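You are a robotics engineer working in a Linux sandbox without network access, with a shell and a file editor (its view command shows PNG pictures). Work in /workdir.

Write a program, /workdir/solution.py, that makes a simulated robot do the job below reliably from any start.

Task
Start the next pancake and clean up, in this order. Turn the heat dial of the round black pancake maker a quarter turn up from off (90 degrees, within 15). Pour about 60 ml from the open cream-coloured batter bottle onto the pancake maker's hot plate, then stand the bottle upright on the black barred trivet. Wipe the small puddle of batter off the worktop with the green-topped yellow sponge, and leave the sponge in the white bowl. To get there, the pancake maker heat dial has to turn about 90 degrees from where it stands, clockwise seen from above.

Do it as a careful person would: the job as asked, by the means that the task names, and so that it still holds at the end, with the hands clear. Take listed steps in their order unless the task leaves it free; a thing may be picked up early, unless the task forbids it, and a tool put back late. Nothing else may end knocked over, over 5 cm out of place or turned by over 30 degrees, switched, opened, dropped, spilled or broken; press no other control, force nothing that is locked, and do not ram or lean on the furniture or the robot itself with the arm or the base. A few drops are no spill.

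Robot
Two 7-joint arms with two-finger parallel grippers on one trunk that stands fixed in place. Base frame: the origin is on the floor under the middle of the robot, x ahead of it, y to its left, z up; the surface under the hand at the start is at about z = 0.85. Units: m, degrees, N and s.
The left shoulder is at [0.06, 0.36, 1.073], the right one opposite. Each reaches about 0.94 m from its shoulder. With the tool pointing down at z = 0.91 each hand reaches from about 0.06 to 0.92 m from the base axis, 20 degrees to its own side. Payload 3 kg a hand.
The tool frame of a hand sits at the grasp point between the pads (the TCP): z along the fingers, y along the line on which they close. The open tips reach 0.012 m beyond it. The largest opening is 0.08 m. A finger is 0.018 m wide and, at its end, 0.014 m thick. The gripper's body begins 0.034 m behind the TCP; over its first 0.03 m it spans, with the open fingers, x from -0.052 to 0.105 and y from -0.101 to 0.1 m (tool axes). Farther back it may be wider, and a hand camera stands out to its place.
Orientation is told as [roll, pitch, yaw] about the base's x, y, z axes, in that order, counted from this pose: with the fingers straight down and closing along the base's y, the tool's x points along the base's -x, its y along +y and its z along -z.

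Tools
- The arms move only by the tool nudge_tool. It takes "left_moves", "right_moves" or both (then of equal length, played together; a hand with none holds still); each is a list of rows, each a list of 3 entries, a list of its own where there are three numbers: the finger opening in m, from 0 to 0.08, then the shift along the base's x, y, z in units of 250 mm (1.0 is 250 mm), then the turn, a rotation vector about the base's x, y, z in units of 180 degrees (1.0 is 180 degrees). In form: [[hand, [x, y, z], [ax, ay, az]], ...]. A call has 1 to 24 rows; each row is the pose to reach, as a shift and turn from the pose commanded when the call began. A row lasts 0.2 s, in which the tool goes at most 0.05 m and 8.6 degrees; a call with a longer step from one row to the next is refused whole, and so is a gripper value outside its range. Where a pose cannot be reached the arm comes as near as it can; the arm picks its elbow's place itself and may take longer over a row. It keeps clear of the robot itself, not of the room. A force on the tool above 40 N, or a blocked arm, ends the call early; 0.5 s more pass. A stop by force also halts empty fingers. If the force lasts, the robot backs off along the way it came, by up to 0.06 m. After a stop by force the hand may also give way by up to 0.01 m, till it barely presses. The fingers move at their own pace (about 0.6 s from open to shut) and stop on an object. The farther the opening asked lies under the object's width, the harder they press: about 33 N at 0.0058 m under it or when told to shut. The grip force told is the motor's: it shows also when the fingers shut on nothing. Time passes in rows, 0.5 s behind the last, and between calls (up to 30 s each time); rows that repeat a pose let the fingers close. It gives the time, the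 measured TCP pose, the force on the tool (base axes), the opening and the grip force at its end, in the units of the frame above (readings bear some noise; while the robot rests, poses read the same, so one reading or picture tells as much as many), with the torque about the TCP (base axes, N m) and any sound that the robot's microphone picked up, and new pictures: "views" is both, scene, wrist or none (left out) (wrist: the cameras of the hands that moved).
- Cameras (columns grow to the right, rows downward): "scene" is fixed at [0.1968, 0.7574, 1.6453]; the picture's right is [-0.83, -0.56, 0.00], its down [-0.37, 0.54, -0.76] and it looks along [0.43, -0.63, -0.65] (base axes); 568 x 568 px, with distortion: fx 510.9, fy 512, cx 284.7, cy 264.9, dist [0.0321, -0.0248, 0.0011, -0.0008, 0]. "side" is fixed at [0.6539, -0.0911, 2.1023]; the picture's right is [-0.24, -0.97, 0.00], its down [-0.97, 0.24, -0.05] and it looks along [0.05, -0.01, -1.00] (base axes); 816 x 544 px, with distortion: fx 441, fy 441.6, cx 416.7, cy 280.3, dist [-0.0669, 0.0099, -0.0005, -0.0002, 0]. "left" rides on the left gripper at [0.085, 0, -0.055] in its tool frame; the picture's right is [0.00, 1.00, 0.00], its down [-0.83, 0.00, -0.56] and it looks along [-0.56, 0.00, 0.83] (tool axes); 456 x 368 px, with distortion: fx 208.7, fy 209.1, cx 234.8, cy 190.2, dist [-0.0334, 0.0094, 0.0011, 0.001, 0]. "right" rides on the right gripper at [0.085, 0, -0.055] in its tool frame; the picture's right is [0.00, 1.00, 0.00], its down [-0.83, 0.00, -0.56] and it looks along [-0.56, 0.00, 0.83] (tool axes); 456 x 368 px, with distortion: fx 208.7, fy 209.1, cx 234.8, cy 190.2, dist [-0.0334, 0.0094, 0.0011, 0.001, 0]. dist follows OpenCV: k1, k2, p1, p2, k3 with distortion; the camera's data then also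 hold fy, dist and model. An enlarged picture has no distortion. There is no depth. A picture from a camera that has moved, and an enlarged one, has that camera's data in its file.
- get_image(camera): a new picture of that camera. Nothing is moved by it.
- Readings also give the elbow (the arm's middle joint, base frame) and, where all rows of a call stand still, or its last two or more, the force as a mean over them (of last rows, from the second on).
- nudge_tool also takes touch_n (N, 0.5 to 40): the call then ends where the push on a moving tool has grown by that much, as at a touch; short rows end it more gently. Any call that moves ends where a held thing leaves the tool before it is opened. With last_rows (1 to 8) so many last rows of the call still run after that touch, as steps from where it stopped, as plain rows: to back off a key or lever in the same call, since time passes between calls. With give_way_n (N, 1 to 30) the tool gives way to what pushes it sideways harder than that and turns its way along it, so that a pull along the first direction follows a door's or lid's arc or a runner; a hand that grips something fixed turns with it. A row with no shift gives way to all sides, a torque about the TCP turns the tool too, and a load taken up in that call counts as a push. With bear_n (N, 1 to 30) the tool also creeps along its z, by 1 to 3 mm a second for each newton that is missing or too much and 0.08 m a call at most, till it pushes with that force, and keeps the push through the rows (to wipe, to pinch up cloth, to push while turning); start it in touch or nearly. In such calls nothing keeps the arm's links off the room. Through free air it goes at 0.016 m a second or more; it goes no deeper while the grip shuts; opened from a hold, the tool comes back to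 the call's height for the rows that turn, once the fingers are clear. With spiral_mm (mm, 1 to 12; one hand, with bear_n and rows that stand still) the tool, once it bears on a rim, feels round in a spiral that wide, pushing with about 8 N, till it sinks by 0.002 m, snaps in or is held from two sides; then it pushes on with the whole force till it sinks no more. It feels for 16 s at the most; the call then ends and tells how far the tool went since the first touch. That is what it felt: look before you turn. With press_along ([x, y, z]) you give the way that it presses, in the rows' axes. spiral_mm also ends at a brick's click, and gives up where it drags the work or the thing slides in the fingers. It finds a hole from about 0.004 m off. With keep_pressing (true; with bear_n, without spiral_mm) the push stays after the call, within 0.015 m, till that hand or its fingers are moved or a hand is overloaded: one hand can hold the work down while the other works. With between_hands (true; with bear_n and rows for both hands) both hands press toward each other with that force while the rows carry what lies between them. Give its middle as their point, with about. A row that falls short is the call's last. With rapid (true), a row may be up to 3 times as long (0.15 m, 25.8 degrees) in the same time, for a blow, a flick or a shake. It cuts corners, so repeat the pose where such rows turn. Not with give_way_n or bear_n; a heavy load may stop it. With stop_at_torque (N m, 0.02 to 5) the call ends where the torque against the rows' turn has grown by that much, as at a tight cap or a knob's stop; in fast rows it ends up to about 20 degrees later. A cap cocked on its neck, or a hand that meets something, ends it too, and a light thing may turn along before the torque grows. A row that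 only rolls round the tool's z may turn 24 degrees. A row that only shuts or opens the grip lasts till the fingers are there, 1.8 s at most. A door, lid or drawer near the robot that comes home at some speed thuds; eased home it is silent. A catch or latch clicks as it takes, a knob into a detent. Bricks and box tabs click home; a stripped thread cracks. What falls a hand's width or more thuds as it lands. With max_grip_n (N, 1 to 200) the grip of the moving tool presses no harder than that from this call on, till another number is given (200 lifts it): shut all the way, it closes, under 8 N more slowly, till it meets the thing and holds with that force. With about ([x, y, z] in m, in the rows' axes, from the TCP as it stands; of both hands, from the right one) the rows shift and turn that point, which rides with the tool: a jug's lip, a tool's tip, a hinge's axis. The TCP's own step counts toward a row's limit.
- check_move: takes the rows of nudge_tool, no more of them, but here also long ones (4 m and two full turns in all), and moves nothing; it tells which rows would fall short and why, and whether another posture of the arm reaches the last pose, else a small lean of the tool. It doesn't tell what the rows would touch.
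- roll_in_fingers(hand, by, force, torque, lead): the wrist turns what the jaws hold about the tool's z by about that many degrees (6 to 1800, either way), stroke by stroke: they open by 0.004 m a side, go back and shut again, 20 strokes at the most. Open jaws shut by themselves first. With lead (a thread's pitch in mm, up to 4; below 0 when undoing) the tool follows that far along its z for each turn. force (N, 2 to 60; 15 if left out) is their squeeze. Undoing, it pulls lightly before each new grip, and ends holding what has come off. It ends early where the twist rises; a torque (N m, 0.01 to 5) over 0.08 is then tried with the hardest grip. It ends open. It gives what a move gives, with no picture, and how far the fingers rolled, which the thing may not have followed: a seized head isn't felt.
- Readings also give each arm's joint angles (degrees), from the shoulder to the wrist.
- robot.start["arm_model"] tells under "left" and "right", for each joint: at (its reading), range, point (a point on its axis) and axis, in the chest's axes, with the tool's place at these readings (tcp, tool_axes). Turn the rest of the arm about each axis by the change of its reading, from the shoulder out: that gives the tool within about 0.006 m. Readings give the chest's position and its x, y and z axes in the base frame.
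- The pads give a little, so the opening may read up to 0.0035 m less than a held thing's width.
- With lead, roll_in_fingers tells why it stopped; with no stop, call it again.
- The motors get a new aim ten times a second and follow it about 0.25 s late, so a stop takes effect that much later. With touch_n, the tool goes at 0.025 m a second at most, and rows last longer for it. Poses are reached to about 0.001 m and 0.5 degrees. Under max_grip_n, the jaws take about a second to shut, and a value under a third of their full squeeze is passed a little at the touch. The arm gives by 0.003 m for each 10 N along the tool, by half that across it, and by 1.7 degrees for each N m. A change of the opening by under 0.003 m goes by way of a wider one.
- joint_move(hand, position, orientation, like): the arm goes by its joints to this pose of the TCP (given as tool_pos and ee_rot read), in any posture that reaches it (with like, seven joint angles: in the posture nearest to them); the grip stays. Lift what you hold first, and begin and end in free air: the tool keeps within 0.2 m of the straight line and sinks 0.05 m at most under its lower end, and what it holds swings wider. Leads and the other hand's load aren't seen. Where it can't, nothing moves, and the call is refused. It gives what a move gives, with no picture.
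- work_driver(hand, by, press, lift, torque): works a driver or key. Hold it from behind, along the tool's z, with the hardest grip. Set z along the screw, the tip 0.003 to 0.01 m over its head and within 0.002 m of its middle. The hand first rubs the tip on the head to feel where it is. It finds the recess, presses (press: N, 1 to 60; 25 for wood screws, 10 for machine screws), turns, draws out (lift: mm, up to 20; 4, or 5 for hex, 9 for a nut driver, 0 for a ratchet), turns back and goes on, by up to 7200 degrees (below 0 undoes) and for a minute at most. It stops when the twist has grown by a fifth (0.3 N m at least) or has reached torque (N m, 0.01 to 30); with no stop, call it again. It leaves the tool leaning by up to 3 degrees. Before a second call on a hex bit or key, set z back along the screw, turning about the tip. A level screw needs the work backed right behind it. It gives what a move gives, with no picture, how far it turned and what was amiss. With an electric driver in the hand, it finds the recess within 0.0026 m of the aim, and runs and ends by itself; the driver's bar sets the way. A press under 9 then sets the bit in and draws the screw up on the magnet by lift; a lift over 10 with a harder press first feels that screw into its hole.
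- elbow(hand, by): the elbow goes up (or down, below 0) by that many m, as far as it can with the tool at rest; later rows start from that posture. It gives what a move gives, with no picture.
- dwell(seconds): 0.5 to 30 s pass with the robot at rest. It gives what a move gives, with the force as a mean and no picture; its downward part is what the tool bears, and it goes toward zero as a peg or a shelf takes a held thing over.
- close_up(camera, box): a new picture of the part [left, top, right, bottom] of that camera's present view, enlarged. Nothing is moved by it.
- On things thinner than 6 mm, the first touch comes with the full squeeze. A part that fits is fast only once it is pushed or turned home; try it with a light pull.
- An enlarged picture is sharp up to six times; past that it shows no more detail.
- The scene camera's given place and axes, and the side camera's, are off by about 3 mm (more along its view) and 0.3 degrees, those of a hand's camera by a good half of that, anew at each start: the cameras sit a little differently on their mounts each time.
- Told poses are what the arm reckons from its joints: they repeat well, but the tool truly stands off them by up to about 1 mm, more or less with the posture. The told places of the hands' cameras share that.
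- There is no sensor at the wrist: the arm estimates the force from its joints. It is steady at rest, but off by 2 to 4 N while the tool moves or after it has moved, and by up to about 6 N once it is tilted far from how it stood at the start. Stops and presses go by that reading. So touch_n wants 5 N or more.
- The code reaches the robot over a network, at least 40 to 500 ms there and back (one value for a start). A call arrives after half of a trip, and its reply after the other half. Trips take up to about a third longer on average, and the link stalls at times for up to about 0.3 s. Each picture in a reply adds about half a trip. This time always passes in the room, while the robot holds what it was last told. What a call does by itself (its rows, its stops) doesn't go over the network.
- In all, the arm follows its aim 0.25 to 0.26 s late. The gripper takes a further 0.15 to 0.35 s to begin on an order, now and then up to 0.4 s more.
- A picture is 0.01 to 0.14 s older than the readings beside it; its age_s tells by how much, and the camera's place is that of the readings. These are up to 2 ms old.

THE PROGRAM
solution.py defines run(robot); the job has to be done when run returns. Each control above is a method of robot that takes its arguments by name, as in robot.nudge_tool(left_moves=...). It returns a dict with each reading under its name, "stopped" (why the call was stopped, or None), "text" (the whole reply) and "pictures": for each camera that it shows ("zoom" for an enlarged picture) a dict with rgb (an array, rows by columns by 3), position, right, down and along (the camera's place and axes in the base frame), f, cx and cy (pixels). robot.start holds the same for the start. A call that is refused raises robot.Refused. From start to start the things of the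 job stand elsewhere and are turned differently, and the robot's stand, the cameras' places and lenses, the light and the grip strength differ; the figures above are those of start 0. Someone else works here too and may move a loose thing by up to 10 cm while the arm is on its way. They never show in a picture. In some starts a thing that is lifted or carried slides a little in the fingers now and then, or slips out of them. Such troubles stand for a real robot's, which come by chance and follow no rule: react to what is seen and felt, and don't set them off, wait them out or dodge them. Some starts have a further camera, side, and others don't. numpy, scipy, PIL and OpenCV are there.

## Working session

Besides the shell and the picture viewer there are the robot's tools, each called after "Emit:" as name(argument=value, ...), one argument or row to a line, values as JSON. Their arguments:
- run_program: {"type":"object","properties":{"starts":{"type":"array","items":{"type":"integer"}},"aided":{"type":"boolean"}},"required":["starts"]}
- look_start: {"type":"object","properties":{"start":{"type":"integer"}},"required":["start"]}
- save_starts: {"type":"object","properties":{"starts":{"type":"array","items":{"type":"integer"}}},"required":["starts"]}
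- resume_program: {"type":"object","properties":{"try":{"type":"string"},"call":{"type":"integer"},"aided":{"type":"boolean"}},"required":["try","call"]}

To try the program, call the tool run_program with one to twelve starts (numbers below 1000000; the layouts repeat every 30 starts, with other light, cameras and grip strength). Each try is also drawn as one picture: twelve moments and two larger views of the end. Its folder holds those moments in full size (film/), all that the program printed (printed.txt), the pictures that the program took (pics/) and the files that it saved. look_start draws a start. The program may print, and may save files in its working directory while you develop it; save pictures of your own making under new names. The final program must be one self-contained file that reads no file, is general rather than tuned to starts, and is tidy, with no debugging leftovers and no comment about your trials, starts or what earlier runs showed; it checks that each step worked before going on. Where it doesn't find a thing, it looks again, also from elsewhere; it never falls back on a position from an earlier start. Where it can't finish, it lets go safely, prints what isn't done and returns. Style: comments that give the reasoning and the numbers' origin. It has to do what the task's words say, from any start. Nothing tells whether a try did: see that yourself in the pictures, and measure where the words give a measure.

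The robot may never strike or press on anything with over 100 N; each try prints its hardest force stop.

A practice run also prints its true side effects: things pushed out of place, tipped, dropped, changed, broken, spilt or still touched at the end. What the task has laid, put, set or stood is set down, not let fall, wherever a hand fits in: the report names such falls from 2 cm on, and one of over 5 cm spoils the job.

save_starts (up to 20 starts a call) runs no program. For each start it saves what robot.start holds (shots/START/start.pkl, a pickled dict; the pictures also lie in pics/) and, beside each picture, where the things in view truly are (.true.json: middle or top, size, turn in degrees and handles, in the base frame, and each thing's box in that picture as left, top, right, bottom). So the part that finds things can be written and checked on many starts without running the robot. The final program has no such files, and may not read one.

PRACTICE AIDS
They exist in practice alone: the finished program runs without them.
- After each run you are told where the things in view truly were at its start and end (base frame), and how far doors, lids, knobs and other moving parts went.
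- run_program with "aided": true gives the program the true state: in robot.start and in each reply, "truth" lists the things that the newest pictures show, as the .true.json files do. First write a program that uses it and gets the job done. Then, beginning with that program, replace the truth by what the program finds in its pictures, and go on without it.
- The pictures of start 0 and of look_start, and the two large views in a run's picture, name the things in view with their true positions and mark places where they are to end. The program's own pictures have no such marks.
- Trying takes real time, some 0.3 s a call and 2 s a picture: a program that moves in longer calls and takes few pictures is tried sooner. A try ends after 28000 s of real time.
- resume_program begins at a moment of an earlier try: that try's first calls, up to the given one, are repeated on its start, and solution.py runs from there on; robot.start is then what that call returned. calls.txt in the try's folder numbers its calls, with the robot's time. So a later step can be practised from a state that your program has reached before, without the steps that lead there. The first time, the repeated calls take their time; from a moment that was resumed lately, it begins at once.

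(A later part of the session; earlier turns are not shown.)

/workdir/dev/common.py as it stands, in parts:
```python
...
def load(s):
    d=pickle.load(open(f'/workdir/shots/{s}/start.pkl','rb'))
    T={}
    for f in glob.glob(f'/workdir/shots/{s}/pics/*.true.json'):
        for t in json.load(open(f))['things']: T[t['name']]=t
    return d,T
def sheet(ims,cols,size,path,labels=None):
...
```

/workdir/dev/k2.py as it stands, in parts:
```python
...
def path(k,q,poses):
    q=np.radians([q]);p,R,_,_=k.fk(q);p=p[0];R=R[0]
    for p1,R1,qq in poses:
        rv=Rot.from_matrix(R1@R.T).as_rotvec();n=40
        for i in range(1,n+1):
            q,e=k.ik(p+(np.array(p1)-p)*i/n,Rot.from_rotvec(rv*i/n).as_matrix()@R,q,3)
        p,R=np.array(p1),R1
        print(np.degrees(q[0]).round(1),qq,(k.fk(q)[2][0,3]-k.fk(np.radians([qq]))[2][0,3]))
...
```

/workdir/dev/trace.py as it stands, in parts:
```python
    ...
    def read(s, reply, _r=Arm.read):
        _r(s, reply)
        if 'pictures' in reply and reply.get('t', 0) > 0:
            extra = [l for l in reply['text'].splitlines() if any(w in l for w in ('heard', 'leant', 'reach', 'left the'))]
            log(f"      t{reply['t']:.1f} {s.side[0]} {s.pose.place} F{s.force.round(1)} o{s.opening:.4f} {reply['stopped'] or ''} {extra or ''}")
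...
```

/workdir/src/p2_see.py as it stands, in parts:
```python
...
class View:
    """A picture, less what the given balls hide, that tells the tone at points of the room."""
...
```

View /workdir/runs/019_start0/film.png

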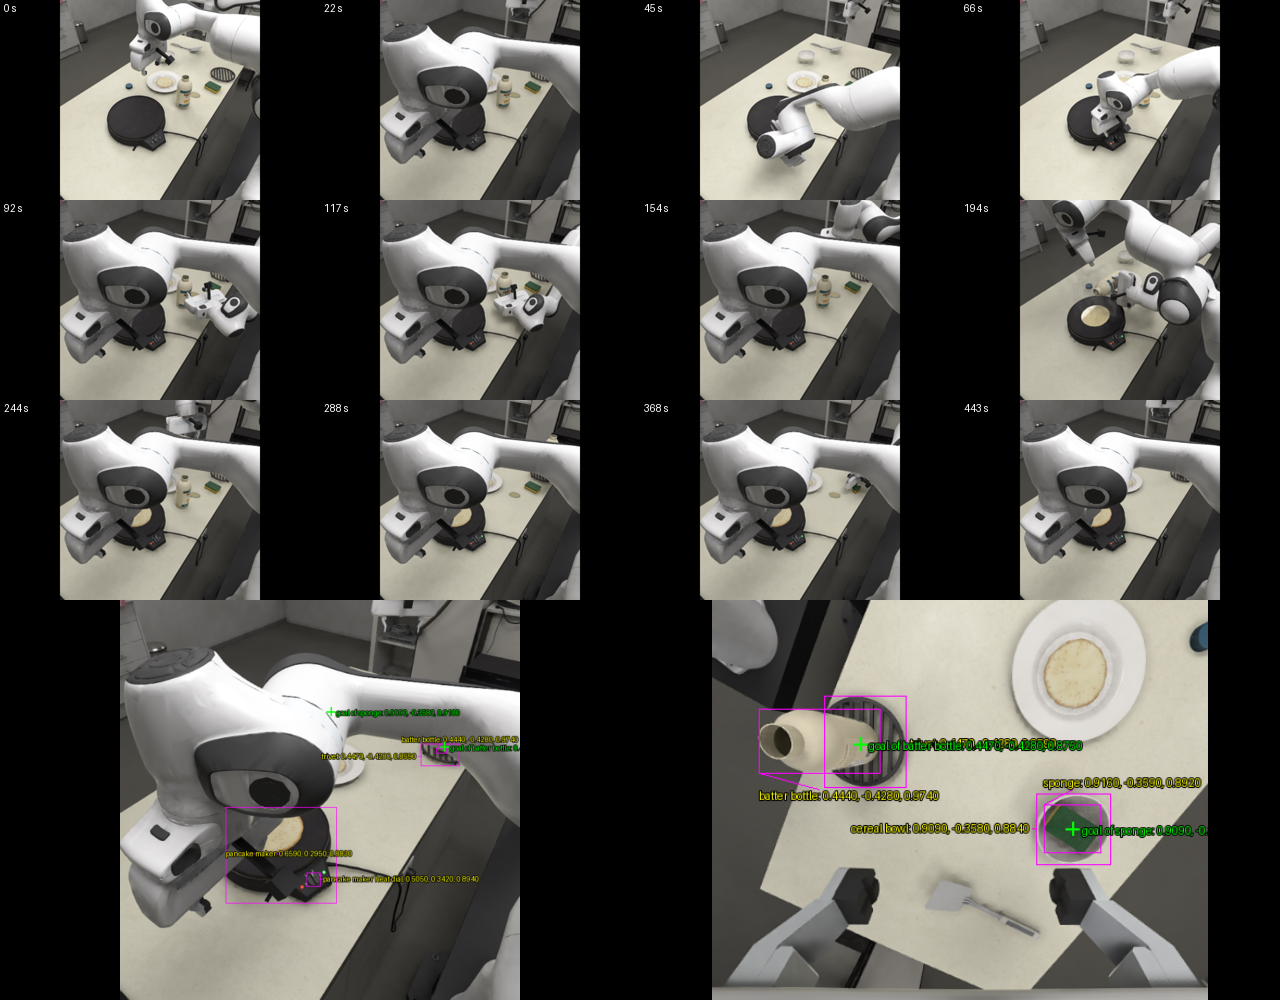

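```bash
cd /workdir; for s in 0 1 8 11 9 13; do echo == $s; awk '/travel pour/{buf=""} {buf=buf"\n"$0} />> About/{print buf; exit}' runs/019_start$s/trace.txt | grep -v "view " | cut -c1-150; done; grep -c "NOT REACHED" runs/019_*/trace.txt; grep -A60 "stands on the trivet" runs/019_start1/trace.txt | grep -v "^      t" | cut -c1-260 | head -50
```

```text
== 0

  travel pour/r [None, 0.93, 0.0, 0.01, 5.0, 5.0] q[  30.   37.   23.   95. -126.   67.  -48.] [0.6583 0.1533 1.0451]
    bottle_sag -0.01 []
    locate pancake maker 0.35 [0.6754 0.2859 0.912 ] [0.837]
      t189.4 r [0.6584 0.1535 1.0454] F[-0.6  0.4 -0.6] o0.0779  
      t193.8 r [0.6586 0.1536 1.0445] F[-0.7 -0.4 -0.7] o0.0777  
      t197.4 r [0.6582 0.1534 1.0451] F[-0.7  1.5 -2.1] o0.0777  
    batter 204.4 cm2 [0.6802 0.2931 0.9196]
>> About 74 ml of batter are on the hot plate.
== 1

  travel pour/r [None, 0.93, 0.0, 0.01, 5.0, 5.0] q[  31.   45.   28.   85. -128.   70.  -54.] [0.66   0.203  1.0448]
    bottle_sag -0.01 []
    locate pancake maker 0.35 [0.6771 0.335  0.912 ] [0.811]
      t122.7 r [0.6594 0.2042 1.0453] F[-1.4  3.  -2.8] o0.0794  
      t127.1 r [0.6596 0.2038 1.0453] F[-1.5  3.  -2.5] o0.0794  
      t130.7 r [0.6601 0.2033 1.0448] F[-2.3  2.8 -2.9] o0.0794  
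    batter 232.8 cm2 [0.6819 0.3423 0.9196]
>> About 84 ml of batter are on the hot plate.
== 8

  travel pour/r [None, 0.93, 0.0, 0.01, 5.0, 5.0] q[  22.   44.   23.   84. -134.   58.  -49.] [0.7604 0.1034 1.0445]
    bottle_sag -0.01 []
    locate pancake maker 0.35 [0.778  0.2354 0.912 ] [0.787]
      t103.4 r [0.7602 0.1034 1.0451] F[ 3.3 -1.4 -5.9] o0.0796  
      t107.6 r [0.7603 0.103  1.0455] F[ 3.9 -0.2 -5.8] o0.0796  
      t111.1 r [0.7598 0.1028 1.0445] F[ 4.8  0.7 -6.2] o0.0796  
    batter 163.0 cm2 [0.7819 0.2511 0.9196]
>> About 59 ml of batter are on the hot plate.
== 11

  travel pour/r [None, 0.93, 0.0, 0.01, 5.0, 5.0] q[  32.   48.   15.   74. -126.   56.  -52.] [0.7567 0.1518 1.0445]
    bottle_sag -0.01 []
    locate pancake maker 0.35 [0.775 0.283 0.912] [0.791]
      t102.9 r [0.7567 0.1518 1.0444] F[ 0.8 -1.7 -5. ] o0.0794  
      t107.3 r [0.7566 0.151  1.0446] F[-0.1 -0.4 -5.1] o0.0778  
      t110.9 r [0.7564 0.1518 1.045 ] F[-1.4  0.6 -4.5] o0.0778  
    batter 151.6 cm2 [0.7742 0.2991 0.9196]
>> About 55 ml of batter are on the hot plate.
== 9

  travel pour/r [None, 0.93, 0.0, 0.01, 5.0, 5.0] q[  30.   42.   21.   86. -128.   62.  -50.] [0.7098 0.1513 1.0442]
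    bottle_sag -0.01 []
    locate pancake maker 0.35 [0.7271 0.2833 0.912 ] [0.809]
      t103.4 r [0.7097 0.1526 1.0442] F[ 5.3 -4.1  0.3] o0.0796  
      t107.7 r [0.7097 0.1523 1.0449] F[ 5.6 -4.6  0.9] o0.0796  
      t111.1 r [0.7092 0.1525 1.0451] F[ 5.4 -5.7  1.5] o0.0796  
    batter 175.8 cm2 [0.7297 0.2867 0.9196]
>> About 63 ml of batter are on the hot plate.
== 13

  travel pour/r [None, 0.93, 0.0, 0.01, 5.0, 5.0] q[  38.   47.   29.   81. -125.   75.  -56.] [0.6123 0.2519 1.0444]
    bottle_sag -0.01 []
    locate pancake maker 0.35 [0.6283 0.3847 0.912 ] [0.811]
      t113.8 r [0.6121 0.2523 1.0452] F[ 0.9 -0.5 -6. ] o0.0794  
      t118.0 r [0.6121 0.2518 1.0449] F[ 0.8 -0.1 -5.5] o0.0794  
      t121.3 r [0.6125 0.2524 1.0454] F[-0.4 -0.8 -5.4] o0.0794  
    batter 187.2 cm2 [0.6335 0.388  0.9196]
>> About 67 ml of batter are on the hot plate.
runs/019_start0/trace.txt:0
runs/019_start1/trace.txt:0
runs/019_start11/trace.txt:0
runs/019_start13/trace.txt:0
runs/019_start8/trace.txt:0
runs/019_start9/trace.txt:0
>> The bottle stands on the trivet.
  travel park/r [None, 0.93, 0.0, 0.034, 1.0, 1.0] q[-7. -3.  5. 96.  0. 88. -2.] [ 0.5998 -0.3798  1.2497]
  travel watch/r [None, 0.93, 5.0, 0.021, 55.0, 80.0] q[ 17.  20.  14.  68.   5. 108.  33.] [ 0.5627 -0.0499  1.2183]
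   view 27 right batter_on_worktop find_puddle
    locate dinner plate 0.6 [ 0.7527 -0.0513  0.872 ] [0.929]
    batter 39.8 cm2 [ 0.521  -0.0602  0.85  ]
  travel watch/r [None, 0.93, 15.0, 0.046, 42.0, 80.0] q[ 6. 24.  7. 64. -2. 96. 12.] [ 0.706  -0.2396  1.2124]
   view 28 right find take_sponge
    locate bowl 0.6 [ 0.7653 -0.4413  0.918 ] [0.838]
    locate dinner plate 0.6 [ 0.753 -0.053  0.872] [0.938]
    locate sponge 0.6 [  0.7819  -0.2386 173.9485] [0.062 0.091]
  travel take_sponge/r FAILED the right arm has no clear way q[ 6. 24.  7. 64. -2. 96. 12.]
>> Setback: the right arm has no clear way.
  travel park/l [None, 0.93, 0.0, 0.048, 1.0, 1.0] q[  1. -21. -26. 112.  -9.  87. -24.] [0.4498 0.6002 1.25  ]
  travel park/r [None, 0.93, 0.0, 0.036, 1.0, 1.0] q[-3. -3.  1. 96.  0. 87. -2.] [ 0.5999 -0.3798  1.2502]
  travel watch/r [None, 0.93, 15.0, 0.018, 42.0, 80.0] q[ 6. 24.  7. 64. -2. 96. 12.] [ 0.7086 -0.2384  1.2118]
   view 29 right find take_sponge
    locate bowl 0.6 [ 0.7653 -0.4407  0.918 ] [0.832]
    locate dinner plate 0.6 [ 0.753 -0.053  0.872] [0.935]
    locate sponge 0.6 [  0.7817  -0.2387 173.9446] [0.062 0.091]
  travel take_sponge/r FAILED the right arm has no clear way q[ 6. 24.  7. 64. -2. 96. 12.]
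>> Setback: the right arm has no clear way.
```

```bash
cd /workdir && ls dev runs | tr '\n' ' '; echo; cat dev/lev.py; grep -l -i "pour\|tilt" dev/e*.py; grep -il " ml\|cm2\|area" runs/0{0,1}*/printed.txt | tr '\n' ' '
```

```text
dev: a1.py a2.py a3.py a4.py a5.py a6.py a7.py common.py e1.py e10.py e11.py e12.py e13.py e2.py e3.py e4.py e5.py e6.py e7.py e8.py e9.py ed.py g1.py g2.py h.py k1.py k2.py k3.py k4.py k5.py k6.py kin.py lev.py lib0.py list.py m1.py mock.py s1.py trace.py  runs: 003_start0 004_start0 005_start0 005_start4 006_start0 006_start4 007_start0 008_start0 009_start0 009_start1 009_start2 009_start5 010_start0 011_start120 011_start150 011_start180 011_start210 011_start240 011_start30 011_start60 011_start90 012_start30 012_start60 012_start90 013_start1 013_start10 013_start11 013_start12 013_start13 013_start19 013_start26 013_start3 013_start6 013_start7 013_start8 013_start9 014_start11 014_start12 014_start13 014_start19 014_start26 014_start6 014_start8 014_start9 015_start0 015_start1 015_start11 015_start8 016_start0 016_start1 016_start11 016_start12 016_start13 016_start36 016_start41 016_start42 016_start43 016_start9 017_start0 017_start1 017_start11 017_start12 017_start36 017_start42 017_start43 017_start9 018_start0 018_start1 018_start11 018_start13 018_start8 018_start9 019_start0 019_start1 019_start11 019_start13 019_start8 019_start9 
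import numpy as np, cv2
from scipy import ndimage as ndi
from scipy.optimize import least_squares
SPOKES=np.c_[np.cos(np.radians(np.arange(0,360,2))),np.sin(np.radians(np.arange(0,360,2)))]
def polar(image,centre,radii):
    uv=(np.asarray(centre)+radii[:,None,None]*SPOKES).astype(np.float32)
    return cv2.remap(image,uv,None,cv2.INTER_LINEAR,borderMode=cv2.BORDER_REPLICATE)
def fit_circle(pts,guess,scale):
    f=least_squares(lambda c:np.linalg.norm(pts-c[:2],axis=1)-c[2],guess,loss='cauchy',f_scale=scale)
    return f.x,np.abs(f.fun)<2*scale
def best_circle(image,centre,span,step,radii,cap):
    best=(-9,)
    for du in np.arange(-span,span+.01,step):
        for dv in np.arange(-span,span+.01,step):
            c=centre+[du,dv];P=polar(image,c,radii)
            s=np.clip(np.nan_to_num(P[4:]-P[:-4]),-cap/4,cap).mean(1);i=s.argmax()
            if s[i]>best[0]: best=(s[i],c[0],c[1],radii[i+2])
    return np.array(best[1:]),best[0]
def level(p,dbg=None):
    g=np.log(cv2.GaussianBlur(p['rgb'][...,1:].mean(2).astype(np.float32),(0,0),0.8)+10)
    f=p['f'];h,w=g.shape
    neck,s0=best_circle(g,np.array([w/2,h/2]),42,3,np.arange(f*.019/.10,f*.019/.068),0.25)
    for k in range(2):
        rr=neck[2]+np.arange(-5,5.01,.25);P=ndi.uniform_filter1d(polar(g,neck[:2],rr),3,axis=1,mode='wrap');D=P[8:]-P[:-8]
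        ok=(P[-1]-P[0]>0.1)&(D.max(0)>0.05)
        neck,inl=fit_circle(neck[:2]+(rr[4:-4][D.argmax(0)][:,None]*SPOKES)[ok],neck,0.5)
    dn=f*.019/neck[2]
    A=np.array([p['right'],p['down'],p['along']]);v=A@[0,0,-1.];nadir=np.array([p['cx'],p['cy']])+f*v[:2]/v[2]
    mid=nadir+(neck[:2]-nadir)*dn/(dn+.125)
    V,U=np.indices(g.shape);gm=np.where(np.hypot(U-neck[0],V-neck[1])<neck[2]-4,g,np.nan).astype(np.float32)
    ring,s1=best_circle(gm,mid,14,2,np.arange(f*.041/(dn+.17),f*.041/(dn+.10)),0.15)
    for k in range(3):
        px=ring[2]/41
        rr=ring[2]+px*np.arange(-3,3.01,.05);P=ndi.uniform_filter1d(polar(g,ring[:2],rr),3,axis=1,mode='wrap')
        seen=np.isfinite(polar(gm,ring[:2],rr[[90]])[0])
        out=np.isfinite(polar(gm,ring[:2],rr[[110]])[0])
        inner=P[10:25].mean(0);outer=P[90:110].min(0)
        film=out&(outer-inner>0.22)
        # film edge: outermost half-way crossing
        low=P[35:90].min(0);below=P[35:90]<(np.log((np.exp(low)+np.exp(outer))/2))
        edge=rr[89-below[::-1].argmax(0)]
        top=P[35:85].max(0);glint=seen&~film&(top-np.maximum(inner,P[85:92].mean(0))>0.15)
        # a glint's inner flank is 0.9 mm inside the wall, that of a thin film at the wall
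        peak=rr[35+P[35:85].argmax(0)]
        C=polar(p['rgb'].astype(np.float32),ring[:2],rr);blue=np.log(C[...,2]+5)-np.log(C[...,0]+5);blue=ndi.uniform_filter(blue,(9,5),mode='wrap')
        white=blue[35+P[35:85].argmax(0),np.arange(len(SPOKES))]-blue[10:25].mean(0)
        if film.sum()>20: glint&=ndi.minimum_filter1d(top,5,mode='wrap')>np.median(outer[film])+0.05
        r=np.where(film,edge,peak+0.55*px);ok=film|glint
        ring,inl=fit_circle(ring[:2]+(r[:,None]*SPOKES)[ok],ring,0.6)
    if dbg is not None:
        im=cv2.resize(polar(p['rgb'],ring[:2],rr),None,fx=8,fy=.5,interpolation=cv2.INTER_LINEAR)
        for j in np.where(ok)[0]: im[int(np.clip((r[j]-rr[0])/px*10,0,59)),j*8+3:j*8+5]=(255,0,0) if film[j] else (0,0,255)
        im[0]=0,255,0;dbg.append(im)
    return f*.041/ring[2]-dn,dn,film.sum(),glint.sum(),inl.sum(),s0,s1,ring[:2]-mid
dev/e10.py
dev/e11.py
dev/e12.py
dev/e13.py
dev/e5.py
dev/e7.py
dev/e8.py
runs/008_start0/printed.txt runs/010_start0/printed.txt runs/011_start120/printed.txt runs/011_start150/printed.txt runs/011_start180/printed.txt runs/011_start210/printed.txt runs/011_start240/printed.txt runs/011_start30/printed.txt runs/011_start60/printed.txt runs/011_start90/printed.txt runs/015_start0/printed.txt runs/015_start1/printed.txt runs/015_start11/printed.txt runs/015_start8/printed.txt runs/019_start0/printed.txt runs/019_start1/printed.txt runs/019_start11/printed.txt runs/019_start13/printed.txt runs/019_start8/printed.txt runs/019_start9/printed.txt 
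```

```bash
cd /workdir && cat > dev/v.py <<'EOF'
"""Views pickled by trace.py."""
import sys,glob,pickle,re,warnings;warnings.simplefilter('ignore')
sys.path.insert(0,'/workdir/dev')
from common import sheet
LOG=[]
for f in ('p0_head','p1_arm','p2_see','p3_job'): exec(open(f'/workdir/src/{f}.py').read())
def VV(run,s,n):
    d=pickle.load(open(f'/workdir/runs/{run:03d}_start{s}/v{n:03d}.pkl','rb'));p=dict(d['p'],rgb=cv2.imdecode(d['png'],1))
    v=View(p,d['balls'],d['cast']);v.d=d;v.rgb=p['rgb'];return v
def views(run,s,pat):
    return [int(m[1]) for l in open(f'/workdir/runs/{run:03d}_start{s}/trace.txt') if (m:=re.match(r' +view (\d+) (.*)',l)) and re.search(pat,m[2])]
def starts(run): return sorted(int(d.split('start')[1]) for d in glob.glob(f'/workdir/runs/{run:03d}_start*'))
def show(v): return np.where(np.isnan(v.tones),(v.rgb*[1,.6,.6]),v.rgb).astype(np.uint8)
EOF
python3 - <<'EOF'
import sys;sys.path.insert(0,'/workdir/dev')
from v import *
S=starts(19)
sheet([show(VV(19,s,views(19,s,'poured')[0])) for s in S],3,(456,368),'/tmp/a.png',S)
EOF
```

```text
(no output)
```

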